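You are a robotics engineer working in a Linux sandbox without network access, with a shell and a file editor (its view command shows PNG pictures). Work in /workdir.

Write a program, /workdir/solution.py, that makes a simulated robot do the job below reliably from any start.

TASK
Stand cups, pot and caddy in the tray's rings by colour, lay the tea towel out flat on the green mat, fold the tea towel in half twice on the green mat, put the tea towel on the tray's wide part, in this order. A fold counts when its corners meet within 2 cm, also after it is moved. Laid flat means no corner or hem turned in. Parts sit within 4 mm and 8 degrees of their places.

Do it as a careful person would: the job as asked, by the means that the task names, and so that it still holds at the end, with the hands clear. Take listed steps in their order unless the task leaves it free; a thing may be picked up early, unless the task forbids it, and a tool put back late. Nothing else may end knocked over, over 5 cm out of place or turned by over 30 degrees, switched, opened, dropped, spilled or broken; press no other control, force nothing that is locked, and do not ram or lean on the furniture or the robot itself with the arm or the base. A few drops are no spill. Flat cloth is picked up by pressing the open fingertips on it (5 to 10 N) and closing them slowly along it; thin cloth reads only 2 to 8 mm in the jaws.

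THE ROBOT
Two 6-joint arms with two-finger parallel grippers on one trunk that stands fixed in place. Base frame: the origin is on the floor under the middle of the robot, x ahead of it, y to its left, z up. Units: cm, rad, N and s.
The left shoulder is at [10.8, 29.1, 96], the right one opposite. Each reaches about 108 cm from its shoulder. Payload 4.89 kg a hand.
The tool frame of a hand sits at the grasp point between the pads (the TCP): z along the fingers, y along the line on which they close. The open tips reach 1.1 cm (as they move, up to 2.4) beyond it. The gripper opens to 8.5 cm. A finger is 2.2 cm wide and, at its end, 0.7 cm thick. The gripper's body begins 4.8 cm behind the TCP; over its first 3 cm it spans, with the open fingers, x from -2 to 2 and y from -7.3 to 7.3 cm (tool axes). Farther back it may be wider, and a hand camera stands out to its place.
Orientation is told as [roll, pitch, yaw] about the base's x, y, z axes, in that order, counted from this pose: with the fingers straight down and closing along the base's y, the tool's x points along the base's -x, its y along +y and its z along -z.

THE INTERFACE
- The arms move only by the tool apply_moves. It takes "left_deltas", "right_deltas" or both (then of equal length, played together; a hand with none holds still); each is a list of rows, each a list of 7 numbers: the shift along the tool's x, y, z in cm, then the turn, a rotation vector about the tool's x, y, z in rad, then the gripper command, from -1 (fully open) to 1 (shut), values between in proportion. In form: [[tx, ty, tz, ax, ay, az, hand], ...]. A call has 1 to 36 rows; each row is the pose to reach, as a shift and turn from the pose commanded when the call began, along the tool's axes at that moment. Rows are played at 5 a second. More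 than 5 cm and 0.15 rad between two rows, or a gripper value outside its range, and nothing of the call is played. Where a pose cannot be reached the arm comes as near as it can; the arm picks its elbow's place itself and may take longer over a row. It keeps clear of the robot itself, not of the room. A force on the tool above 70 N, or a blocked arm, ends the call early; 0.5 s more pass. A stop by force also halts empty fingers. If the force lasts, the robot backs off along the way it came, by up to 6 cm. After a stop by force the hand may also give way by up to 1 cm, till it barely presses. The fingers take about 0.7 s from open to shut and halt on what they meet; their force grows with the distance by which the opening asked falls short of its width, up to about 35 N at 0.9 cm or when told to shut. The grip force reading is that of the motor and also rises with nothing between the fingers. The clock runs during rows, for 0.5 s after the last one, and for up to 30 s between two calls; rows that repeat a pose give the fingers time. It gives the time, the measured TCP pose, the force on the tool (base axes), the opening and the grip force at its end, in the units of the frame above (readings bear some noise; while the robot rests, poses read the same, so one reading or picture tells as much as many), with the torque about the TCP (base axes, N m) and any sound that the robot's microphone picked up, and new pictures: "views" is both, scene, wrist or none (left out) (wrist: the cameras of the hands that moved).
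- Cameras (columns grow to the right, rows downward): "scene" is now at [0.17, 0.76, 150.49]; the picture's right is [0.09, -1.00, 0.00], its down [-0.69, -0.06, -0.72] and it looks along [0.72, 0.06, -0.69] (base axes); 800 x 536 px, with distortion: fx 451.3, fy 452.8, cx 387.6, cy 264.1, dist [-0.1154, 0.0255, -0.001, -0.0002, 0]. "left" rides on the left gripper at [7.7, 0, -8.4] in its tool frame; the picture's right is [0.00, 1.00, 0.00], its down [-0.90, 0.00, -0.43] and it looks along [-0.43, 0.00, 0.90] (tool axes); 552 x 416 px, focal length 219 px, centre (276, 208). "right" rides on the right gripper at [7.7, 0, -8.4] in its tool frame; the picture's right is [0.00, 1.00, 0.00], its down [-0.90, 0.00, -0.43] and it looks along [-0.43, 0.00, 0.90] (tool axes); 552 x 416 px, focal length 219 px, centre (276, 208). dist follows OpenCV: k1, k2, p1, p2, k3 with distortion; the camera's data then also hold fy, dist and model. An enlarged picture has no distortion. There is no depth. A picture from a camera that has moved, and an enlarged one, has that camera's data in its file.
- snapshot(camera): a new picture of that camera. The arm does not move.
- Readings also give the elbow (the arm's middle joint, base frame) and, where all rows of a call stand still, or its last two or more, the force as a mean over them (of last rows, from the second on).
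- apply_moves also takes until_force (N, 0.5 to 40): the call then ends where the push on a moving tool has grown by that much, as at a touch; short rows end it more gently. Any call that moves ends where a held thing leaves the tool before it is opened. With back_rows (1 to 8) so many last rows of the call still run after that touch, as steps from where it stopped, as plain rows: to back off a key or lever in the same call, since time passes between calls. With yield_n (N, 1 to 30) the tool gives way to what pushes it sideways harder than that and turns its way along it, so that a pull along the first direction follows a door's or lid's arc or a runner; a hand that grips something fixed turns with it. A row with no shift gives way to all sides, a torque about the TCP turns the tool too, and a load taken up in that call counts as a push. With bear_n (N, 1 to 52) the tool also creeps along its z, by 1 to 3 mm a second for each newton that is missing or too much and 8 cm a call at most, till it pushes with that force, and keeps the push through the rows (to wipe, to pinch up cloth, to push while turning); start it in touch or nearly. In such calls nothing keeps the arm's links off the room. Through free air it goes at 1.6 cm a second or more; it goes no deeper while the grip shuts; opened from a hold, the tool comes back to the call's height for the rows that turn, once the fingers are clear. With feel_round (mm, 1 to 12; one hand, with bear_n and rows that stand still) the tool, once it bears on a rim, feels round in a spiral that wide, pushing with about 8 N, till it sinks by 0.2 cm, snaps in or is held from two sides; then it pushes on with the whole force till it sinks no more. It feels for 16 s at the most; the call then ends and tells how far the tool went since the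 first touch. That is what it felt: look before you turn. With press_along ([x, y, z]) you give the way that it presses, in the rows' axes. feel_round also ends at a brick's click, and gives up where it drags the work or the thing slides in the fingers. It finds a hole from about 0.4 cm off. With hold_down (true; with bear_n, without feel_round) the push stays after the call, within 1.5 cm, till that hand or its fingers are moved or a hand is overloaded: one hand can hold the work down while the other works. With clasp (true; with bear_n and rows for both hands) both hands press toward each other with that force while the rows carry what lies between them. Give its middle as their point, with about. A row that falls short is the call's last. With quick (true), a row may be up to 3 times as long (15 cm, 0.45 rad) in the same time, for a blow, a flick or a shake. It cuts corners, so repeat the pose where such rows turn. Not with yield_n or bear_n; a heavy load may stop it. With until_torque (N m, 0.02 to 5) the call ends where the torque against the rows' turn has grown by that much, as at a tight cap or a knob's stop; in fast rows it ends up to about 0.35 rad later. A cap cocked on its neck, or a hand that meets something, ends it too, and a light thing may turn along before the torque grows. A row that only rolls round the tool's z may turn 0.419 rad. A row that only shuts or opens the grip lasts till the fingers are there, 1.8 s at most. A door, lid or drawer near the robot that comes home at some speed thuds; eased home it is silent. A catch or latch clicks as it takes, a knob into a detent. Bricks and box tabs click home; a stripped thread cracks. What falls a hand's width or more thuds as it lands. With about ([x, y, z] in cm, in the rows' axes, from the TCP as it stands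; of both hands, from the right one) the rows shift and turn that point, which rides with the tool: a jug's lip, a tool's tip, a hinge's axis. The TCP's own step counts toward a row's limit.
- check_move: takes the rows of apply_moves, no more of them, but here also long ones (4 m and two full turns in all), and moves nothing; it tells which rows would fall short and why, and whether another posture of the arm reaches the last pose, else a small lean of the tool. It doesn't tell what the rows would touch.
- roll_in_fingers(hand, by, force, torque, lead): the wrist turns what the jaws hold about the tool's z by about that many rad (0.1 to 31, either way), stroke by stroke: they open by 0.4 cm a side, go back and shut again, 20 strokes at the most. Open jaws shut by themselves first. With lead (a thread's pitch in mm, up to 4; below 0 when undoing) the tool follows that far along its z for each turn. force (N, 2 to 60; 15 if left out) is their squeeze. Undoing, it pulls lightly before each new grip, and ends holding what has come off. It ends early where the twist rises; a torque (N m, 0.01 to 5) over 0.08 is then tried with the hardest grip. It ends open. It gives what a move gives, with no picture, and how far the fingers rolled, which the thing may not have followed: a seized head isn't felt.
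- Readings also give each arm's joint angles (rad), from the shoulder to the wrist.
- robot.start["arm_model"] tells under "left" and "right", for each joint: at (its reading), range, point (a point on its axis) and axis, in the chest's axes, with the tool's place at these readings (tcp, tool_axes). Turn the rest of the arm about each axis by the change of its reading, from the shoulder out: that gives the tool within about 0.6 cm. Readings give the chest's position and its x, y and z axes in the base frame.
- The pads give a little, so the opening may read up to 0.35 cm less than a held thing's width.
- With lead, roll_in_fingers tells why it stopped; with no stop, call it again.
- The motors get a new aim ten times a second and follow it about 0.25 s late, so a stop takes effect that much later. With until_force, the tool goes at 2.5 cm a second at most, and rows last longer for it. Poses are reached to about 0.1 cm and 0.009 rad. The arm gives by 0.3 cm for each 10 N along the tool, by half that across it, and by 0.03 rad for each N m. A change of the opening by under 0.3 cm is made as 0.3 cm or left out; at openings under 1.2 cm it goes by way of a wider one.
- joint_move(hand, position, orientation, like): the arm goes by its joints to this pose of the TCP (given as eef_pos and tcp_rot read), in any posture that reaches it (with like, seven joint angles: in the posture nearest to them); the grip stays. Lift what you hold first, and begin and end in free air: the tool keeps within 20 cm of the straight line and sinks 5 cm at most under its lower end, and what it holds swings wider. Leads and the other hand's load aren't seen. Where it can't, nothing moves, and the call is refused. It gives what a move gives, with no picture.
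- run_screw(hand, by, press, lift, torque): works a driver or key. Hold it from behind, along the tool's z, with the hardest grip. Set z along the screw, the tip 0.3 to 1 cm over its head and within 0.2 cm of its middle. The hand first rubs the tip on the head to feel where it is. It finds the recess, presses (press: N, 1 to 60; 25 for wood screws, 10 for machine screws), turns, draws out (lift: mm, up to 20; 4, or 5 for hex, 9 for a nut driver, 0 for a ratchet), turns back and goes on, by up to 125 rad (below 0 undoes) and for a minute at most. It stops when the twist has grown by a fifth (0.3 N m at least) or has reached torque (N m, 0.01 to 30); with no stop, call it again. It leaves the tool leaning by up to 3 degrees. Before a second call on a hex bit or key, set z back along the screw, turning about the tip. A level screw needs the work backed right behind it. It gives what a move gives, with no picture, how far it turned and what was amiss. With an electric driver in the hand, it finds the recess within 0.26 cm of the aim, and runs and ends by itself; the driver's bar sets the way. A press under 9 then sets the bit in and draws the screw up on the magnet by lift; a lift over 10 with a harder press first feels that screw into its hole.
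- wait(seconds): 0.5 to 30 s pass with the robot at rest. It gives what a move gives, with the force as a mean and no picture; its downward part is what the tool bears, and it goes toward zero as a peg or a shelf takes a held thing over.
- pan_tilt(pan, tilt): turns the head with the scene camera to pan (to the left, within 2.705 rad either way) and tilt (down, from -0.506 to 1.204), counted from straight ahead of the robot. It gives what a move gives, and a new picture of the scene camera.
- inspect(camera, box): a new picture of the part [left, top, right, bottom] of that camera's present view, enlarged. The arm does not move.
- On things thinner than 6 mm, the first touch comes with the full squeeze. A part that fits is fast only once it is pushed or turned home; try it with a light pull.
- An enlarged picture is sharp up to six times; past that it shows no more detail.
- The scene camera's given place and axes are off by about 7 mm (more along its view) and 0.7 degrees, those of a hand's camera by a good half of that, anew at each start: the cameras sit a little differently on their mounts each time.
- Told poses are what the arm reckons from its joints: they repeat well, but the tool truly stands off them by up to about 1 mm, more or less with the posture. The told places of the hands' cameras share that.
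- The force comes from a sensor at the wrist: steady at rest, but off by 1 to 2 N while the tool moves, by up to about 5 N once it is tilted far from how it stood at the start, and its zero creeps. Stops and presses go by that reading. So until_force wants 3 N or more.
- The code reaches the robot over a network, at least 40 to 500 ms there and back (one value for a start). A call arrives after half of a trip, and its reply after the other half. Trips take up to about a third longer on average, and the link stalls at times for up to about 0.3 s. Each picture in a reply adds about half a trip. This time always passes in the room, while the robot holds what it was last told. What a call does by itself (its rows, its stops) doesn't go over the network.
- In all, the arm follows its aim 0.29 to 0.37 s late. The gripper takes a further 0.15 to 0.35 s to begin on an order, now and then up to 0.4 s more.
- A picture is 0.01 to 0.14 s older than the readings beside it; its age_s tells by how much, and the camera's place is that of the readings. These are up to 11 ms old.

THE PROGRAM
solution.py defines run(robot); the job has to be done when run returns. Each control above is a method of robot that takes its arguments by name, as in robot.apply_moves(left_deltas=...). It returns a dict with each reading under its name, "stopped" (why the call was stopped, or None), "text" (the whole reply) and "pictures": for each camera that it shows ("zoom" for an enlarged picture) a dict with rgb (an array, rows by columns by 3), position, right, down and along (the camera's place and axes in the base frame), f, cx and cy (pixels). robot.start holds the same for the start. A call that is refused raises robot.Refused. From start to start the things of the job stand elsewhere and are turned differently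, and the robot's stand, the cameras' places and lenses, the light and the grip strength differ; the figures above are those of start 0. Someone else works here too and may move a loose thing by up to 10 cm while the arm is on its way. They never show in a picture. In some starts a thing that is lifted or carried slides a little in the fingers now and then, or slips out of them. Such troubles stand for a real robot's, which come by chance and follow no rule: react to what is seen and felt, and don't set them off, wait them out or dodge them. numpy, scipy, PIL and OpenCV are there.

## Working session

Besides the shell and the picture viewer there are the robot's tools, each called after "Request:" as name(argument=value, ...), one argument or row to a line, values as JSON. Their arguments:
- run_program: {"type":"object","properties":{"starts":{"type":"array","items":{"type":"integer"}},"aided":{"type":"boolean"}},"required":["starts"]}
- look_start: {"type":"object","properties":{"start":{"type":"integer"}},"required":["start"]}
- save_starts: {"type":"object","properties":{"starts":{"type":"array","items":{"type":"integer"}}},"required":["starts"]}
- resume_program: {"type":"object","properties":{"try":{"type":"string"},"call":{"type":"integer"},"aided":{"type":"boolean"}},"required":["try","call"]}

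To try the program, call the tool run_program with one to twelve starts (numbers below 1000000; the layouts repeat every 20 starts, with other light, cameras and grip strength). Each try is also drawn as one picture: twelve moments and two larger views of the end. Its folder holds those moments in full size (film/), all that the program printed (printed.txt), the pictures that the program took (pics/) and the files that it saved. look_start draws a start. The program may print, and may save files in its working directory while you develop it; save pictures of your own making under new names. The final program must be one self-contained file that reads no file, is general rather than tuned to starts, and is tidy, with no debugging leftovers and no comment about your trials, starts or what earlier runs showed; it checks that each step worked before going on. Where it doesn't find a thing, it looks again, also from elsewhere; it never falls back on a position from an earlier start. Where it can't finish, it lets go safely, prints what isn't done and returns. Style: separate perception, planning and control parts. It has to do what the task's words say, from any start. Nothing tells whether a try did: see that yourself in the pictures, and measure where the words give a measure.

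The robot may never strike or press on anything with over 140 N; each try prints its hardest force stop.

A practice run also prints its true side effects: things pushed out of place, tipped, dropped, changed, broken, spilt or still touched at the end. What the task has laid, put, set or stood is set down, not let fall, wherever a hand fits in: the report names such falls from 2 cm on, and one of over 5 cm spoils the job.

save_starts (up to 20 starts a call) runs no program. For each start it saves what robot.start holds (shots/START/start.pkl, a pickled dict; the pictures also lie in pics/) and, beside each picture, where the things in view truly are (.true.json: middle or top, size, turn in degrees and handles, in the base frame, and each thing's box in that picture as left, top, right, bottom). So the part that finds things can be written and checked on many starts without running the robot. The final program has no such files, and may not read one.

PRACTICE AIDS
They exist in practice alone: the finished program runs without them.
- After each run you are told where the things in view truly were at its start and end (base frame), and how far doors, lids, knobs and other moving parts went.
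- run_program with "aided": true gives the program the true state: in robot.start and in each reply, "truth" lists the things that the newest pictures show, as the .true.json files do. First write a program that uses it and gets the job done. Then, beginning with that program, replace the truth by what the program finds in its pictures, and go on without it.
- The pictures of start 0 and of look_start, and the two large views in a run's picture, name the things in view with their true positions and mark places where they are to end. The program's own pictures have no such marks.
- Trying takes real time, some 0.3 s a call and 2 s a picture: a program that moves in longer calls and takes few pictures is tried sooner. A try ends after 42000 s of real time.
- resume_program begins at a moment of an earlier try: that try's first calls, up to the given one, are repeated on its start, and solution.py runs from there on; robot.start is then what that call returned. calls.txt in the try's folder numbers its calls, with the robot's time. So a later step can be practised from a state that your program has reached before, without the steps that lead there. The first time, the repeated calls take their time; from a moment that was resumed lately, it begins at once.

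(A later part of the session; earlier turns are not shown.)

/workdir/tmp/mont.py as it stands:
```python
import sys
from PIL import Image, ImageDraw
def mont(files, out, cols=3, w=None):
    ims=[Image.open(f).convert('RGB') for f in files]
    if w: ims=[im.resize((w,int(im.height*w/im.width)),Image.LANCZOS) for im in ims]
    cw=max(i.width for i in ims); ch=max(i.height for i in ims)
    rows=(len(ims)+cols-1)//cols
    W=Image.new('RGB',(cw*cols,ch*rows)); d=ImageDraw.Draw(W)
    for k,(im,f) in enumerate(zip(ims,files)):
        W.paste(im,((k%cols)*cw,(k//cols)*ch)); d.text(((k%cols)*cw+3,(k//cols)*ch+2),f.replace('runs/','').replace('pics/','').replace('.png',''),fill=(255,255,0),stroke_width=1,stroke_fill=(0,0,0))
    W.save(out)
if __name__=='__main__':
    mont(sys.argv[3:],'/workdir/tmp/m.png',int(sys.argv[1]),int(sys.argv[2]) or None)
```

```bash
cd /workdir; python3 tmp/mont.py 3 620 runs/032_start37/pics/{211_zoom,224_zoom,225_left,227_zoom,229_zoom,234_zoom}.png; grep -h -A22 "TOWVAR straddle 8" runs/026_*/log.txt | grep -v " pic " | cut -c1-230 | head -70
```

```text
TOWVAR straddle 8.0
307 real 2909 t 824.8 n11 r [50.11, -50.08, 104.06] [ 0. -0. -0.] F[-0.2, -0.2, -0.1] w2.83 g0.1 
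   > refine_tray (array([92.35, 31.06]), np.float64(0.81), 'err [-0.05 -0.04] -0.2')
309 real 2913 t 828.9 n13 l [67.94, -9.76, 76.84] [0.01 0.   0.02] F[-0.5, 0.5, 0.1] w8.01 g0.1 
310 real 2917 t 830.8 n5 l [67.97, -9.81, 73.9] [-0.    0.    0.02] F[-0.5, 0.4, -0.4] w8.01 g0.0 
311 real 2963 t 836.8 n22 l [68.2, -13.32, 74.76] [-0.01 -0.01  0.03] F[0.0, 2.3, 6.9] w0.76 g37.8 
SNAP towpinch [[74.2, -28.8, 72.3], [73.5, -28.5, 72.1], [76.0, -28.1, 72.1], [76.4, -27.8, 72.2]] SPREAD [0.8 0.5 2.4 2.5 1.9 3. ] [0.76, 2.83] [[68.2, -13.3, 72.4]]
314 real 3021 t 843.4 n24 l [94.71, 7.19, 78.22] [ 0.07 -0.18 -0.71] F[0.0, 0.1, -0.8] w0.73 g35.1 
SNAP tow [[91.3, -8.8, 72.3], [90.9, -8.3, 72.1], [93.2, -9.4, 72.1], [93.7, -9.4, 72.2]] SPREAD [0.6 0.5 2.5 2.5 2.  3. ] [0.73, 2.83] [[95.1, 7.0, 75.9]]
316 real 3052 t 846.8 n10 l [96.62, 22.04, 79.99] [-0.02 -0.08 -0.02] F[-0.2, -0.1, -0.9] w0.67 g34.6 
SNAP tow [[103.8, 7.7, 72.3], [103.3, 7.9, 72.1], [105.8, 8.5, 72.1], [106.1, 8.8, 72.3]] SPREAD [0.5 0.4 2.5 2.6 2.2 2.9] [0.67, 2.83] [[96.8, 22.0, 77.6]]
318 real 3079 t 849.4 n6 l [96.03, 34.93, 76.13] [0.01 0.   0.06] F[-0.4, 0.0, -0.3] w0.67 g35.0 
SNAP tow [[103.6, 19.6, 72.9], [103.1, 19.6, 72.7], [105.5, 20.5, 72.7], [105.7, 20.8, 72.9]] SPREAD [0.5 0.4 2.4 2.6 2.1 2.9] [0.67, 2.83] [[96.0, 34.9, 73.7]]
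320 real 3130 t 855.4 n23 l [96.03, 38.54, 74.23] [ 0.   -0.    0.07] F[-0.8, -0.6, 2.5] w8.09 g0.9 
321 real 3136 t 857.5 n6 l [96.02, 38.55, 84.77] [ 0.   -0.    0.07] F[-0.7, 0.6, -0.6] w8.04 g0.0 
322 real 3138 t 859.5 n5 l [94.1, 31.34, 95.16] [-0.01 -0.08  0.  ] F[-0.5, 0.5, -0.9] w8.04 g0.0 
--
TOWVAR straddle 8.0
256 real 2293 t 694.5 n11 r [50.05, -49.96, 103.9] [ 0. -0. -0.] F[-0.4, 0.2, -0.4] w2.75 g0.1 
   > refine_tray (array([91.89, 35.11]), np.float64(0.81), 'err [-0.21  0.01] 0.2')
258 real 2298 t 698.7 n14 l [68.3, -9.63, 76.85] [0.   0.01 0.01] F[0.7, -0.3, 0.5] w8.03 g0.0 
259 real 2302 t 700.6 n5 l [68.32, -9.62, 73.98] [ 0.   -0.    0.01] F[0.0, -0.5, 0.5] w8.03 g0.0 
260 real 2344 t 706.0 n22 l [68.48, -13.17, 74.69] [-0.01 -0.01  0.01] F[0.8, 2.1, 7.3] w0.84 g24.2 
SNAP towpinch [[74.4, -28.0, 72.2], [75.6, -27.7, 72.1], [77.1, -27.1, 72.2], [75.1, -27.6, 72.1]] SPREAD [1.2 2.1 0.8 1.6 2.8 0.5] [0.84, 2.75] [[68.5, -13.2, 72.3]]
263 real 2395 t 712.0 n21 l [89.68, 10.49, 78.37] [ 0.    0.01 -0.53] F[0.6, -0.3, -0.2] w0.75 g21.9 
SNAP tow [[86.5, -5.2, 72.2], [87.7, -5.6, 72.1], [89.4, -6.0, 72.2], [87.4, -5.3, 72.2]] SPREAD [1.3 2.1 0.9 1.7 3.  0.4] [0.75, 2.75] [[89.7, 10.5, 76.0]]
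265 real 2418 t 715.1 n9 l [89.87, 25.55, 80.16] [ 0.   -0.    0.07] F[0.0, -0.5, -0.2] w0.64 g18.4 
SNAP tow [[95.6, 11.0, 72.2], [96.9, 11.4, 72.1], [98.4, 11.9, 72.1], [96.4, 11.4, 72.1]] SPREAD [1.4 2.1 0.9 1.6 2.9 0.5] [0.64, 2.75] [[89.9, 25.6, 77.8]]
267 real 2439 t 717.6 n6 l [87.79, 38.43, 76.16] [-0.01  0.    0.15] F[0.5, -0.9, 0.9] w0.64 g18.6 
SNAP tow [[95.7, 23.1, 72.8], [96.9, 23.9, 72.7], [98.4, 24.5, 72.7], [96.5, 23.9, 72.7]] SPREAD [1.4 2.  1.1 1.6 3.  0.4] [0.64, 2.75] [[87.8, 38.4, 73.8]]
269 real 2490 t 723.6 n23 l [87.33, 42.03, 74.12] [-0.01  0.    0.15] F[0.0, -1.2, 3.5] w8.09 g1.7 
270 real 2499 t 725.7 n6 l [87.31, 41.98, 84.89] [-0.01  0.    0.15] F[0.4, 0.1, -0.7] w8.03 g0.0 
271 real 2501 t 727.6 n5 l [88.18, 34.73, 95.24] [0.   0.   0.01] F[0.4, 0.4, 0.0] w8.03 g0.0 
--
TOWVAR straddle 8.0
340 real 2979 t 942.5 n11 r [50.04, -50.07, 104.0] [ 0. -0. -0.] F[0.3, 0.8, 0.3] w2.8 g0.0 
   > refine_tray (array([94.95, 31.03]), np.float64(0.73), 'err [-0.15  0.13] 0.4')
342 real 2984 t 946.9 n13 l [68.21, -9.31, 76.95] [0.   0.01 0.02] F[-0.2, -0.5, 0.4] w8.04 g0.0 
343 real 2988 t 949.1 n6 l [68.09, -9.38, 73.91] [ 0.   -0.    0.02] F[0.8, -0.9, 1.3] w8.04 g0.1 
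344 real 3026 t 954.6 n22 l [68.26, -12.91, 74.76] [-0.01 -0.01  0.02] F[0.9, 1.3, 7.4] w0.76 g11.7 
SNAP towpinch [[76.3, -26.4, 72.1], [75.7, -26.0, 72.3], [75.8, -27.3, 73.5], [73.0, -26.0, 72.1]] SPREAD [0.7 3.1 3.3 1.3 1.  2.7] [0.76, 2.8] [[68.3, -12.9, 72.4]]
347 real 3090 t 961.8 n25 l [97.94, 7.34, 78.12] [ 0.14 -0.28 -0.79] F[0.7, -1.3, 1.0] w0.68 g9.1 
SNAP tow [[97.1, -8.6, 72.1], [96.9, -7.9, 72.3], [96.3, -8.9, 73.6], [94.7, -6.3, 72.1]] SPREAD [0.7 3.1 3.3 1.2 0.9 2.7] [0.68, 2.8] [[98.6, 7.1, 75.8]]
349 real 3119 t 966.0 n13 l [99.41, 22.21, 80.0] [-0.04 -0.2   0.02] F[0.8, -1.5, 0.3] w0.72 g10.0 
SNAP tow [[109.5, 10.0, 72.1], [108.9, 10.3, 72.3], [109.1, 9.1, 73.5], [106.2, 9.8, 72.1]] SPREAD [0.7 3.  3.3 1.2 1.  2.7] [0.72, 2.8] [[99.9, 22.1, 77.7]]
351 real 3141 t 968.8 n6 l [98.35, 35.09, 76.09] [-0.01 -0.04  0.12] F[1.4, -1.1, 0.7] w0.72 g9.8 
SNAP tow [[108.4, 22.0, 72.7], [108.2, 22.3, 72.9], [108.3, 21.7, 74.0], [106.9, 20.7, 72.7]] SPREAD [0.4 1.7 2.  0.6 0.3 2.1] [0.72, 2.8] [[98.4, 35.1, 73.7]]
353 real 3182 t 975.0 n23 l [98.22, 38.7, 74.26] [-0.   -0.04  0.12] F[1.3, -1.9, 3.1] w8.04 g1.2 
354 real 3191 t 977.3 n6 l [98.09, 38.75, 84.96] [-0.01 -0.08  0.12] F[0.9, -0.8, 0.6] w8.04 g0.1 
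355 real 3192 t 979.4 n5 l [95.9, 31.58, 94.97] [-0.02 -0.12  0.  ] F[1.0, -0.9, 0.4] w8.0 g0.0 
```

View /workdir/tmp/m.png

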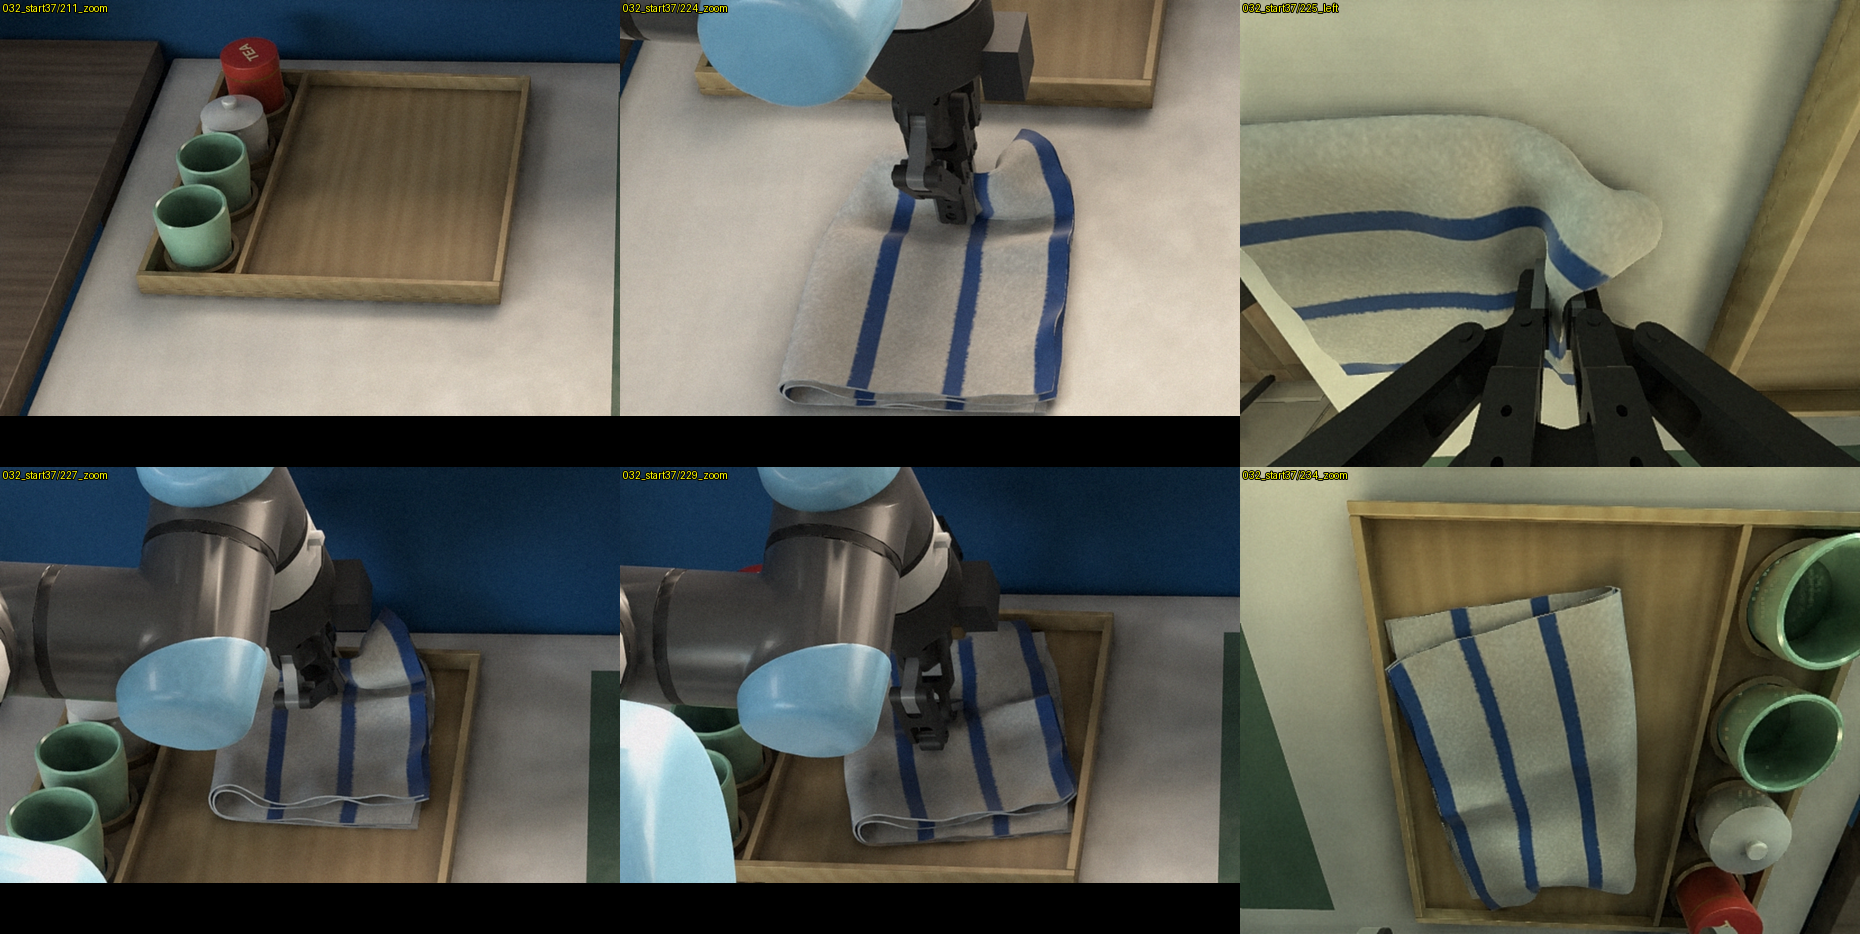

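```bash
cd /workdir; cat src/40_reach.py; sed -n 1,190p src/10_geometry.py; cat tmp/lay.py; cat tmp/load.py
```

```text
# ======================================================================================
# Planning: what the arms reach, and the hand's shape
# ======================================================================================

HANDS = ("left", "right")
CAMERA_PLACE = np.array([7.7, 0.0, -8.4])
CAMERA_AXES = np.array([[0.0, 1.0, 0.0], [-0.903, 0.0, -0.43], [-0.43, 0.0, 0.903]])
CAMERA_AIM = np.array([-0.243, 0.0, 0.97])
FINGER_HALF_WIDTH, FINGER_THICKNESS = 1.1, 0.75


class Trouble(Exception):
    """A step cannot go on as it was planned."""


class Arm:
    """Which poses one arm can take, from the robot's description of its joints."""

    def __init__(self, start, hand):
        model = start["arm_model"][hand]
        points, axes = np.array(model["point"], float), np.array(model["axis"], float)
        tcp, fingers = np.array(model["tcp"], float), np.array(model["tool_axes"][2], float)
        links = np.diff(points[[1, 3, 4]], axis=0)
        self.base = points[0] + start["chest position"]
        self.span = np.linalg.norm(np.cross(links, axes[1]), axis=1).sum()
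        self.wrist_length = abs((points[6] - points[5]) @ axes[5])
        self.hand_length = (tcp - points[5]) @ fingers
        self.side_offset = (tcp - self.hand_length * fingers - points[0]) @ axes[1]
        self.roll_limit = model["range"][6][1] - 0.15
        self.turns_yaw = np.array([axes[0, 2], 0, 0, 0, 0, 0, axes[6, 2]])

    def rough_yaw(self, joint_angles):
        """The hand's yaw with its whole turns, which the orientation alone doesn't tell."""
        return float(self.turns_yaw @ joint_angles)

    def outward(self, place):
        return unit(place[:2] - self.base[:2])

    def reaches(self, pose, spare=1.2):
        fingers = pose.axes[:, 2]
        wrist = pose.position - self.hand_length * fingers - self.base
        azimuth = angle_of(wrist) - math.asin(self.side_offset / max(math.hypot(*wrist[:2]), 20))
        hinge = at_height(left_of(heading(azimuth)), 0.0)
        forearm_end = wrist - self.wrist_length * unit(np.cross(fingers, hinge))
        stretch = np.linalg.norm(np.cross(forearm_end, hinge))
        return stretch < self.span - spare and abs(pose.yaw - azimuth) < self.roll_limit

    def placing(self, tool_point, place, yaw, lean=(0.0, 0.0)):
        """The pose that puts a tool point at a place, leaned outward as far as that takes."""
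        for extra in np.arange(0.0, 1.2, 0.04):
            pose = Pose.placing(tool_point, place, yaw, lean + extra * self.outward(place))
            if self.reaches(pose):
                return pose
        raise Trouble(f"{np.round(place)} is out of reach")

    def eased(self, pose):
        """The pose itself or, if it is a little too far, leaned outward about the fingertips."""
        if self.reaches(pose, 0.7):
            return pose
        return self.placing(SHUT_TIP, pose.place_of(SHUT_TIP), pose.yaw, pose.lean)

    def viewpoint(self, target, standoff, yaw=0.0, tilt=0.0):
        """A pose from which the hand's camera has the target in view, clear of the fingers."""
        return self.placing(CAMERA_PLACE + standoff * CAMERA_AIM, target, yaw, tilt * heading(yaw))


def tip_reach(opening):
    """How far the fingertips stand out beyond the TCP."""
    return math.sqrt(5.7 ** 2 - (opening / 2 - 0.5) ** 2) - 3.3


SHUT_TIP = tip_reach(0.0) * UP


def hand_shape(opening):
    """The hand as balls in tool axes: their centres and radii."""
    tip, inner = tip_reach(opening), opening / 2
    balls = [(x, side * (inner + y), tip - back, 0.0) for side in (-1, 1)
             for x in (-FINGER_HALF_WIDTH, 0.0, FINGER_HALF_WIDTH)
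             for y in (0.0, FINGER_THICKNESS) for back in (0.0, 1.2, 2.4, 3.6)]
    balls += [(x, side * (inner + y), tip - back, 0.7) for side in (-1, 1) for x in (-0.7, 0.7)
              for y, back in ((1.0, 4.4), (1.8, 5.4), (2.4, 6.8))]
    balls += [(0.0, y, -6.8, 2.0) for y in np.linspace(-inner - 1, inner + 1, 5)]
    balls += [(0.0, 0.0, z, 4.2) for z in (-11.0, -15.0, -19.0)] + [(0.0, 0.0, -24.0, 6.0)]
    balls += [(CAMERA_PLACE[0], y, CAMERA_PLACE[2] - 1.0, 2.8) for y in (-1.0, 1.0)]
    balls = np.array(balls)
    return balls[:, :3], balls[:, 3]


def path_rows(paths, pace):
    """Poses for each row along the hands' paths, evenly spaced and gentle at both ends."""
    rows = {hand: [] for hand in paths}
    legs = len(next(iter(paths.values()))) - 1
    for leg in range(legs):
        ends = {hand: path[leg:leg + 2] for hand, path in paths.items()}
        count = math.ceil(max(max(distance(a.position, b.position) / pace, a.turn_to(b) / 0.14)
                              for a, b in ends.values()) + 1e-6)
        marks = list(np.arange(1.0, count + 1))
        if count > 1:
            marks = [0.4] * (leg == 0) + marks[:-1] + [count - 0.4] * (leg == legs - 1) + marks[-1:]
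        for hand, (a, b) in ends.items():
            rows[hand] += [a.toward(b, mark / count) for mark in marks]
    return rows


# ======================================================================================
# Geometry
# ======================================================================================

AHEAD, LEFTWARD, UP = np.array([1.0, 0.0]), np.array([0.0, 1.0]), np.array([0.0, 0.0, 1.0])
TOOL_DOWN = np.diag([-1.0, 1.0, -1.0])


def unit(vector):
    vector = np.asarray(vector, float)
    return vector / max(np.linalg.norm(vector), 1e-9)


def distance(a, b):
    return float(np.linalg.norm(np.asarray(a, float) - np.asarray(b, float)))


def heading(angle):
    return np.array([math.cos(angle), math.sin(angle)])


def angle_of(vector):
    return math.atan2(vector[1], vector[0])


def left_of(vector):
    return np.array([-vector[1], vector[0]])


def rotated(vector, angle):
    return vector[0] * heading(angle) + vector[1] * left_of(heading(angle))


def wrap(angle):
    return (angle + math.pi) % (2 * math.pi) - math.pi


def turn_between(first, second):
    return wrap(angle_of(second) - angle_of(first))


def at_height(xy, z):
    """Points of the plane (any leading shape) as 3D points at height z."""
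    xy = np.asarray(xy, float)[..., :2]
    return np.concatenate([xy, np.broadcast_to(z, xy.shape[:-1])[..., None]], axis=-1)


def turn(rotation_vector):
    return Rotation.from_rotvec(rotation_vector).as_matrix()


@dataclass
class Pose:
    """A hand's pose: fingers down, turned by yaw, then leaned the way `lean` points and by
    as many rad as it is long. The jaws close across the yaw's heading; the camera sits behind."""
    position: np.ndarray
    yaw: float = 0.0
    lean: np.ndarray = (0.0, 0.0)

    def __post_init__(self):
        self.position, self.lean = np.array(self.position, float), np.array(self.lean, float)
        self.axes = turn(at_height(-left_of(self.lean), 0.0)) @ turn(self.yaw * UP) @ TOOL_DOWN

    @classmethod
    def placing(cls, tool_point, place, yaw, lean):
        """The pose that puts a point given in tool axes at a place."""
        return cls(place - cls(np.zeros(3), yaw, lean).axes @ tool_point, yaw, lean)

    @classmethod
    def from_axes(cls, position, axes, yaw_near):
        lean = unit(axes[:2, 2]) * math.acos(min(1.0, -axes[2, 2]))
        upright = turn(at_height(left_of(lean), 0.0)) @ axes
        return cls(position, yaw_near + wrap(angle_of(-upright[:, 0]) - yaw_near), lean)

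    def place_of(self, tool_points):
        return self.position + np.asarray(tool_points, float) @ self.axes.T

    def shifted(self, shift):
        return Pose(self.position + shift, self.yaw, self.lean)

    def raised_to(self, z):
        return Pose(at_height(self.position, z), self.yaw, self.lean)

    def toward(self, other, share):
        return Pose(self.position + share * (other.position - self.position),
                    self.yaw + share * (other.yaw - self.yaw),
                    self.lean + share * (other.lean - self.lean))

    def turn_to(self, other):
        """An upper bound on the angle turned on the way to another pose."""
        return abs(other.yaw - self.yaw) + distance(other.lean, self.lean)

    def gap_to(self, other):
        return distance(self.position, other.position) + 5.0 * self.turn_to(other)


@dataclass
class Rectangle:
    centre: np.ndarray
    along: np.ndarray
    length: float
    width: float

    @classmethod
    def around(cls, points):
        """The smallest rectangle round the points; `along` follows its longer side."""
        centre, (first, second), degrees = cv2.minAreaRect(np.float32(points))
        along = heading(math.radians(degrees))
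        if first < second:
            first, second, along = second, first, left_of(along)
        return cls(np.array(centre), along, first, second)

    def point(self, along, across):
        """The point at these shares (-1 to 1) of the half length and half width."""
        return (self.centre + along * self.length / 2 * self.along
                + across * self.width / 2 * left_of(self.along))

    def corners(self, grown=0.0):
        return np.array([self.point(a, b) + grown * (a * self.along + b * left_of(self.along))
                         for a, b in ((-1, -1), (1, -1), (1, 1), (-1, 1))])

    def margin(self, points):
        """How far inside the outline each point lies; negative outside."""
        offset = np.asarray(points, float)[..., :2] - self.centre
        return np.minimum(self.length / 2 - np.abs(offset @ self.along),
                          self.width / 2 - np.abs(offset @ left_of(self.along)))


@dataclass
class Quadrangle:
    """Four corners: near right, far right, far left, near left."""
    corners: np.ndarray

    @classmethod
    def fitting(cls, points):
        """The quadrangle whose sides pass closest to the points of an outline."""
        rough = Rectangle.around(points).corners()
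        rough = np.roll(rough, -np.argmin(rough.sum(axis=1)), axis=0)
        fit = optimize.least_squares(lambda values: cls(values.reshape(4, 2)).margin(points),
                                     rough.ravel(), loss="soft_l1", f_scale=0.2)
        return cls(fit.x.reshape(4, 2))

    @property
    def sides(self):
        return list(zip(self.corners, np.roll(self.corners, -1, axis=0)))

    @property
    def depths(self):
        """The lengths of the right and of the left side."""
        return np.array([distance(*side) for side in self.sides[0::2]])

    @property
    def breadths(self):
        """The lengths of the far and of the near side."""
        return np.array([distance(*side) for side in self.sides[1::2]])

    @property
    def diagonals(self):
        """Both diagonals, the shorter one first, each as its left end and its right end."""
        return sorted((self.corners[[2, 0]], self.corners[[3, 1]]), key=lambda ends: distance(*ends))

    @property
    def heading(self):
        """The direction from the near side's middle to the far side's."""
        return angle_of(self.point(1, 0) - self.point(-1, 0))

    @property
    def bearing(self):
        """The direction from the right side's middle to the left side's."""
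        return angle_of(self.point(0, 1) - self.point(0, -1))

    @property
    def skew(self):
        return distance(*self.diagonals[1]) - distance(*self.diagonals[0])

    def point(self, ahead, aside):
        """The point at these shares (-1 to 1) of the way from the middle to the far and left side."""
        return np.array([(1 + a * ahead) * (1 + b * aside) / 4
                         for a, b in ((-1, -1), (1, -1), (1, 1), (-1, 1))]) @ self.corners

    def margin(self, points):
        """How far inside the outline each point lies; negative outside."""
        return np.min([(points - a) @ left_of(unit(b - a)) for a, b in self.sides], axis=0)

    def misfit(self, points):
        """How far at most an outline strays from the sides, away from the corners."""
        away = np.linalg.norm(points[:, None] - self.corners, axis=2).min(axis=1) > 6.0
        return np.abs(self.margin(points[away])).max(initial=0.0)
exec(open('/workdir/tmp/load.py').read())
for L in range(20):
    T={}
    for f in glob.glob(f'/workdir/shots/{L}/pics/*.true.json'):
        for t in json.load(open(f))['things']: T[t['name']]=t
    mat=[t for n,t in T.items() if 'mat' in n][0]; tr=T['tea tray']
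    tray=Tray(np.array(tr['centre'][:2]),math.radians(tr['yaw']),72.0); way=way_into(tray); g=tray.wide_part.centre-28.5*way
    nx=mat['top'][0]-26; ly=mat['top'][1]+27
    print(L,'mat',mat['top'][:2],'xe',nx-3,'ly',round(ly,1),'wide',tray.wide_part.centre,'way',round(math.degrees(angle_of(way))),'yaw',tr['yaw'],'goal',g,'d',round(distance(g,(6,42))), 'from',np.array([nx+9.3,ly-12.3]))
    if L==0: print({n:(t.get('centre') or t.get('top'),t.get('size')) for n,t in T.items()})
import glob,pickle,json,time,sys,os
for f in sorted(glob.glob('/workdir/src/*.py')): exec(compile(open(f).read(),f,'exec'))
def thing(truth, name): return [t for t in truth if t['name'] == name]
def data(s): return pickle.load(open(f'/workdir/runs/006_start{s}/data.pkl','rb'))
def loadpic(f):
    p=json.load(open(f[:-4]+'.json')); p['rgb']=cv2.imread(f)[...,::-1].copy(); return p
def save(img,f='m'): cv2.imwrite(f'/workdir/tmp/{f}.png',np.clip(img,0,255).astype(np.uint8)[...,::-1])
def tile(ims,cols):
    h=max(i.shape[0] for i in ims); w=max(i.shape[1] for i in ims); rows=-(-len(ims)//cols)
    W=np.zeros((h*rows,w*cols,3),np.float32)
    for k,i in enumerate(ims): W[k//cols*h:k//cols*h+i.shape[0],k%cols*w:k%cols*w+i.shape[1]]=i
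    return W
SS=(0,3,5,7,9,12,14,16)
np.set_printoptions(precision=2,suppress=True,linewidth=160)
```

```bash
cd /workdir; cut -c1-420 runs/032_start37/log.txt | head -24; cat tmp/dry.py; sed -n 1,60p src/26_things.py
```

```text
WALL 20:49:15
  1 real    1 t 345.9 n1 l [62.99, 23.58, 96.0] [-0.   0.  -0.6] F[-0.9, 0.5, -0.8] w2.85 g0.1 r [73.32, -25.38, 114.12] [ 0. -0.  0.] F[-0.2, 0.5, -0.6] w2.85 g0.1 
  2 pic right towel [[60.7, -28.0, 72.2], [89.6, -28.1, 72.3], [90.2, -27.9, 72.3], [60.4, -27.6, 72.1]] 0.52 73.3
   > look_at_mat top1 area 661 [ 75.26 -17.01] d[29.67 29.96] b[21.8  21.93] skew 0.2 dir 90 mf 0.3 lack [ 0.3  0.2 -0.1  0.1] SPREAD [28.9 29.8  0.5  0.6 29.5 29.2]
STAGE fold_second after call 2
STAGE hang_over_edge after call 2
  3 real    6 t 350.7 n16 l [71.11, -7.98, 76.96] [ 0.   -0.   -1.58] F[-0.5, 0.7, -0.6] w8.0 g0.0 r [71.19, -26.08, 76.93] [0.   0.   1.57] F[-0.2, 0.6, -0.2] w8.03 g0.1 
  4 real    9 t 352.9 n6 l [71.35, -7.86, 73.91] [ 0.   -0.   -1.58] F[-1.1, -0.2, 0.0] w8.0 g0.0 r [71.27, -26.06, 73.85] [ 0.   -0.01  1.57] F[-0.3, 0.5, -0.4] w8.03 g0.1 
  5 real   37 t 358.5 n23 l [59.86, -2.2, 73.53] [ 0.    0.   -1.57] F[1.9, 0.6, 5.2] w8.07 g2.0 r [59.84, -20.37, 73.49] [-0.01  0.    1.57] F[2.4, 0.5, 6.3] w8.15 g3.2 
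  6 real   44 t 359.9 n6 l [59.7, -2.21, 79.08] [-0.    0.   -1.57] F[-1.3, 0.5, -1.7] w8.0 g0.0 r [59.72, -20.33, 79.09] [-0.01 -0.    1.57] F[-0.2, 0.5, -1.2] w8.0 g0.2 stopped in row 4 (right hand): the held thing left the tool; the comma
  7 real   50 t 361.7 n4 l [59.8, -2.18, 85.12] [ 0.01  0.   -1.57] F[-0.6, -0.4, -1.0] w8.0 g0.0 r [59.87, -20.32, 85.1] [-0.01 -0.    1.57] F[0.0, 0.4, -1.0] w8.0 g0.1 
  8 real   53 t 365.5 n14 l [63.06, 23.65, 95.92] [-0.  -0.  -0.6] F[-0.2, -0.1, -0.3] w8.0 g0.0 r [73.28, -25.36, 114.06] [-0.  0. -0.] F[-0.3, 0.3, -1.3] w8.0 g0.0 
  9 pic right towel [[54.6, -22.3, 66.9], [78.1, -22.4, 72.3], [78.7, -22.2, 72.3], [54.8, -21.8, 66.4]] 0.42 73.3
   > look_at_mat top2 area 438 [ 68.74 -11.32] d[19.96 19.9 ] b[21.77 21.61] skew 0.1 dir 90 mf 0.1 lack [0.2 0.3 0.1 0.1] SPREAD [23.5 23.9  0.5  0.6 24.1 23.3]
 10 real   57 t 370.3 n16 l [50.73, -2.58, 87.14] [ 0.28 -0.21 -1.63] F[-0.3, 1.3, 0.2] w8.46 g0.1 r [50.78, -19.73, 87.18] [-0.28  0.22  1.51] F[-0.1, 0.3, -0.2] w8.46 g0.1 
 11 real   60 t 374.1 n14 l [53.06, -2.61, 69.53] [ 1.28 -0.07 -1.78] F[-0.4, 2.1, 6.5] w8.46 g0.2 r [53.28, -19.42, 69.11] [-1.32  0.05  1.36] F[-2.5, -0.9, -0.2] w8.46 g0.0  left hand out of reach, approached as far as the arm can: row 14 (row 14: the arm would meet the other arm; short by 0.4 cm and 0.052 rad)
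 12 real   75 t 379.1 n20 l [53.03, -2.51, 74.93] [ 1.33 -0.05 -1.78] F[0.5, 2.5, 6.3] w8.46 g0.1 r [53.02, -19.62, 74.87] [-1.33  0.05  1.35] F[-2.3, -0.8, -1.2] w8.46 g0.0 
 13 real   84 t 381.3 n13 l [50.67, -2.26, 74.01] [ 1.27 -0.07 -1.78] F[0.2, 1.1, 6.4] w3.35 g0.1 r [51.01, -19.31, 74.24] [-1.28  0.07  1.36] F[-1.8, -1.1, -0.5] w3.39 g0.2  right hand out of reach, approached as far as the arm can: row 6 (row 6: the arm would meet the other arm; short by 0.3 cm and 0.0 rad)
 14 real   92 t 383.6 n9 l [50.67, -2.33, 74.08] [ 1.27 -0.07 -1.78] F[0.2, 1.2, 5.2] w3.39 g0.1 r [50.91, -19.32, 74.22] [-1.27  0.07  1.36] F[-2.1, -0.5, -0.5] w3.43 g0.0  right hand out of reach, approached as far as the arm can: row 2 (row 2: the arm would meet the other arm; short by 0.4 cm and 0.017 rad)
 15 real   96 t 384.8 n8 l [50.66, -2.23, 74.12] [ 1.27 -0.07 -1.78] F[0.2, 1.1, 5.3] w3.39 g0.0 r [50.91, -19.32, 74.22] [-1.27  0.07  1.36] F[-2.1, -0.6, -0.6] w3.43 g0.1  right hand out of reach, approached as far as the arm can: row 1 (row 1: the arm would meet the other arm; short by 0.3 cm and 0.0 rad)
 16 real  103 t 386.8 n7 l [50.35, -2.32, 73.9] [ 1.26 -0.06 -1.79] F[0.8, 2.1, 5.9] w2.61 g0.1 r [50.86, -19.32, 74.17] [-1.27  0.07  1.36] F[-1.9, -0.6, -0.6] w2.54 g0.1  right hand out of reach, approached as far as the arm can: row 1 (row 1: the arm would meet the other arm; short by 0.6 cm and 0.017 rad)
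 17 real  109 t 388.7 n6 l [50.05, -2.26, 73.73] [ 1.25 -0.07 -1.78] F[0.9, 1.4, 5.3] w1.68 g0.1 r [50.77, -19.3, 74.09] [-1.27  0.07  1.36] F[-1.9, -0.6, -0.5] w1.72 g0.1  right hand out of reach, approached as far as the arm can: row 1 (row 1: the arm would meet the other arm; short by 0.8 cm and 0.017 rad)
 18 real  117 t 390.6 n5 l [49.74, -2.27, 73.51] [ 1.24 -0.07 -1.78] F[-0.1, 1.9, 5.5] w0.82 g0.0 r [50.77, -19.3, 74.1] [-1.27  0.07  1.36] F[-1.9, -0.5, -0.7] w0.9 g0.2  right hand out of reach, approached as far as the arm can: row 1 (row 1: the arm would meet the other arm; short by 1.1 cm and 0.035 rad)
 19 real  126 t 392.5 n4 l [49.66, -2.25, 73.45] [ 1.23 -0.08 -1.78] F[0.5, 1.7, 6.2] w0.23 g15.6 r [50.63, -19.33, 74.08] [-1.27  0.07  1.36] F[-2.1, -0.7, -0.6] w0.27 g24.7  right hand out of reach, approached as far as the arm can: row 1 (row 1: the arm would meet the other arm; short by 1.3 cm and 0.035 rad)
exec(open('/workdir/tmp/load.py').read())
Pose.from_readings=classmethod(lambda c,p,r,y: c.from_axes(p,Rotation.from_euler('xyz',r).as_matrix()@TOOL_DOWN,y))
class Ref(Exception): pass
class Fake:
    Refused=Ref
    def __init__(s,start):
        s.start=start; s.r=dict(start); s.t=0; s.n=0; s.arms={h:Arm(start,h) for h in HANDS}
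        s.p={h:Pose.from_readings(start[h+'_eef_pos'],start[h+'_tcp_rot'],0) for h in HANDS}; s.maxlean=0; s.gap=99; s.unreach=0; s.low=99; s.room=99
    def apply_moves(s,**kw):
        s.n+=1; tr={}
        for h in HANDS:
            rows=kw.get(h+'_deltas')
            if rows is None: continue
            assert 1<=len(rows)<=36, len(rows)
            b=s.p[h]; last=b; tr[h]=[]
            if kw.get('until_force')==3.0: rows=rows[:max(1,len(rows)//3)]
            for r in rows:
                pos=b.position+b.axes@r[:3]; ax=b.axes@turn(r[3:6]); assert -1<=r[6]<=1
                assert distance(pos,last.position)<5.0, ('step',distance(pos,last.position))
                assert Rotation.from_matrix(last.axes.T@ax).magnitude()<0.15, 'turn'
                last=Pose.from_readings(pos,Rotation.from_matrix(ax@TOOL_DOWN).as_euler('xyz'),last.yaw); tr[h].append(last)
                s.maxlean=max(s.maxlean,np.linalg.norm(last.lean)); s.unreach+=not s.arms[h].reaches(last,0.5)
                if not s.arms[h].reaches(last,0.5) and len(sys.argv)>1: print('unreach',h,last.position,last.yaw,last.lean,[f.name for f in traceback.extract_stack()[1:-3]])
                c,rad=hand_shape((1-r[6])/2*8.5); P=last.place_of(c); s.low=min(s.low,np.maximum(np.maximum(P[:,2]-72,69.9-P[:,2])-rad,table.edge_x-P[:,0]-rad).min()); s.room=min(s.room,OB.room_to_posts(OB.posts,P,rad))
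            s.p[h]=last; n=len(rows)
            s.r[h+'_eef_pos']=list(last.position); s.r[h+'_tcp_rot']=list(Rotation.from_matrix(last.axes@TOOL_DOWN).as_euler('xyz'))
            s.r[h+'_width']=max(0.45,(1-rows[-1][6])/2*8.5); s.r[h+'_joint angles']=[0]*6+[last.yaw/s.arms[h].turns_yaw[6]]
        c,rad=hand_shape(3.0)
        for i in range(n):
            a,b=[(tr[h][i] if h in tr else s.p[h]).place_of(c) for h in HANDS]
            s.gap=min(s.gap,(np.linalg.norm(a[:,None]-b,axis=2)-rad[:,None]-rad).min())
        s.t+=n*0.2+0.8; s.r['stopped']='force' if kw.get('until_force')==3.0 else None; return dict(s.r)
    def report(s,tag):
        o=f"{tag}: t{s.t:.0f} lean{s.maxlean:.2f} gap{s.gap:.0f} low{s.low:.1f} room{s.room:.0f}"+(f" UNREACH{s.unreach}" if s.unreach else ''); s.t=0;s.maxlean=0;s.gap=99;s.unreach=0;s.low=99;s.room=99; return o
class FV:
    rgb=None; flip=False
    def __init__(s,rect,ground=(60,130,70)): s.rect=rect; s.g=np.float32(ground)
    def sample(s,im,pts):
        m=s.rect.margin(pts); v=((pts[...,:2]-s.rect.centre)@(s.rect.along if s.flip else left_of(s.rect.along))+14.7)%STRIPE_PITCH<STRIPE_WIDTH
        c=np.where(v[...,None],np.float32([50,80,170]),np.float32([220,220,220])); a=np.clip(m/0.2+.5,0,1)[...,None]
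        return np.float32(a*c+(1-a)*s.g), np.ones(m.shape,bool)
NOW=[None]
_lam=look_at_mat
Rig.look=lambda self,cam,fr=None: FV(NOW[0])
sight_tray=lambda *a: None
import traceback
for L in (map(int,sys.argv[1:]) if len(sys.argv)>1 else range(20)):
    st=pickle.load(open(f'/workdir/shots/{L}/start.pkl','rb')); T={t['name']:t for f in glob.glob(f'/workdir/shots/{L}/pics/*scene*.true.json') for t in json.load(open(f))['things']}
    mat=[t for n,t in T.items() if 'mat' in n][0]; tr=T['tea tray']
    table=Table(72.0,Rectangle(np.array(mat['top'][:2]),LEFTWARD,54,52),mat['top'][0]-29); tray=Tray(np.array(tr['centre'][:2]),math.radians(tr['yaw']),72.0)
    ts=TeaSet(tray,[CUP,CUP,POT,CADDY],[],np.zeros((0,2))); ts.things=[Thing(k,tray.seat(i)) for i,k in enumerate(ts.kinds)]
    OB=ts.obstacles_for(None); f=Fake(st); rig=Rig(f); out=[]
    try:
        rig.park(HANDS); f.report('')
        tw=T['tea towel']; spot=np.array(tw['own_corners'])[:,:2]; spot=spot[np.argmax(spot[:,1])]
        p,_=plan_pinch(rig.arms['left'],spot,-LEFTWARD,72,3.5,TRAIL['left']); take_cloth(rig,{'left':p},table.clear_z); draw_out(rig,table,'left',p); out.append(f.report('fetch'))
        NOW[0]=Rectangle(np.array([table.near_x+15,table.mat.centre[1]]),unit([.35,1]),48,12)
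        w=open_further(rig,table,look_at_mat(rig,table),Misses(),[]); out.append(f.report(f'spread{w}'))
        NOW[0]=Rectangle(flat_middle(table),LEFTWARD,43.5,29); tv=look_at_mat(rig,table); ts_=[t for t in tv.tips() if t.place[0]>flat_middle(table)[0]]; tv.tips=lambda: ts_
        w=open_further(rig,table,tv,Misses(),[]); out.append(f.report(f'spread{w}'))
        out=[]; cy=table.mat.centre[1]; FV.flip=False
        def lk(x,y,al,a,b): NOW[0]=Rectangle(np.array([x,y]),al,a,b); r=look_at_mat(rig,table); return r
        tv=lk(table.near_x+14.5,cy,LEFTWARD,43.5,25); slide_into_place(rig,table,tv,AHEAD); f.report('slide')
        tv=lk(table.near_x+23.5,cy,LEFTWARD,43.3,29.4); assert lies_spread(tv,table) and has_corners_out(tv); flat=tv.quadrangle; f.report('')
        smooth_corners(rig,table,tv); out.append(f.report('sm'))
        hang_over_edge(rig,table,tv,cy); out.append(f.report('strip'))
        for g in (4.5,0): slide_cloth(rig,plan_quarter_turn(rig.arms,flat,flat_middle(table)+g*AHEAD,72),3.5,table.clear_z); look_at_mat(rig,table)
        out.append(f.report('turn'))
        for sg in (1,-1): slide_cloth(rig,plan_squaring(rig.arms,Quadrangle(flat.corners+sg*np.array([[0,0],[0,1],[0,1],[0,0]])),72),3.5,table.clear_z,.25)
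        f.report('sq')
        NOW[0]=Rectangle(np.array([table.near_x+17.5,cy-5]),AHEAD,29.4,21.75); FV.flip=True
        half=fold_first(rig,table,flat); out.append(f.report('f1'))
        NOW[0]=Rectangle(np.array([table.edge_x-5.7+14.7,table.left_y-12.8]),AHEAD,29.4,21.75)
        def sight_far_hem(rig,table,hand,x): NOW[0]=Rectangle(np.array([x-7.3,table.left_y-12.8]),LEFTWARD,21.75,14.6); FV.flip=False; return x
        pk=fold_second(rig,table,half); out.append(f.report('f2'))
        stripes_front=lambda v,near,way,z: near@way+10.8
        _lu=plan_line_up(rig.arms['left'],pk.quadrangle,tray.wide_part.centre-27.6*way_into(tray),way_into(tray),72)
        cl=min((-tray.footprint.margin(np.linspace(c,np.roll(c,1,0),9).reshape(-1,2))).min() for p in path_rows({'left':_lu},1)['left'] for c in [Rectangle(p.place_of(tip_reach(8)*UP)[:2],left_of(heading(p.yaw)),21.7,14.7).corners()])
        e=line_up(rig,table,tray,pk.quadrangle); out.append(f.report(f'line(clear{cl:.1f})'))
        tow_into_tray(rig,table,ts,e); out.append(f.report('tow'))
        look_at_wide_part(rig,tray); free_hands(rig,table); withdraw(rig); f.report('end')
    except Exception as e:
        out.append(repr(e)+' '+' '.join(f.name for f in traceback.extract_tb(e.__traceback__)))
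    print(L,table.mat.centre,*out,sep=' | ')


# ======================================================================================
# Perception: cups, pot, caddy and tray
# ======================================================================================

@dataclass(frozen=True)
class Kind:
    """A round thing: its body's profile and the level circles seen on it, as (height, radius)."""
    name: str
    count: int
    has_colour: object
    profile: tuple
    circles: tuple
    height: float

    @property
    def radius(self):
        return max(radius for _, radius in self.profile)

    def outline(self, view, foot):
        return joined([silhouette(view, foot, self.profile, 40)]
                      + [circle(foot + z * UP, radius, round(8 * radius) + 4)
                         for z, radius in self.circles])


CUP = Kind("cup", 2, is_green, ((0, 2.05), (0.6, 2.22), (2, 2.65), (3.5, 2.76), (5.13, 2.8)),
           ((5.13, 2.8), (5.13, 2.48)), 5.2)
POT = Kind("pot", 1, is_white, ((0, 2.33), (0.8, 2.55), (1.7, 2.68), (2.6, 2.72), (4.24, 2.62)),
           ((4.24, 2.62), (5.45, 0.61)), 5.7)
CADDY = Kind("caddy", 1, is_red, ((0, 2.33), (4.9, 2.45), (5.68, 2.45)), ((5.68, 2.45),), 5.7)
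KINDS = (CUP, POT, CADDY)


@dataclass(eq=False)
class Thing:
    kind: Kind
    foot: np.ndarray
    score: float = 0.0


@dataclass
class Tray:
    """The tray; `yaw` points from its rings to its wide part."""
    centre: np.ndarray
    yaw: float
    table_z: float

    HALF, WALL, HEIGHT, FLOOR = 14.2, 0.6, 1.95, 0.6
    RING_ROW, RING_PITCH, RING_HEIGHT, RING_RADII = 10.16, 6.8, 1.32, (2.51, 2.96)
    DIVIDER = (6.17, 6.67)

    @property
    def floor_z(self):
        return self.table_z + self.FLOOR

    @property
    def footprint(self):
        return Rectangle(self.centre, heading(self.yaw), 2 * self.HALF, 2 * self.HALF)
```

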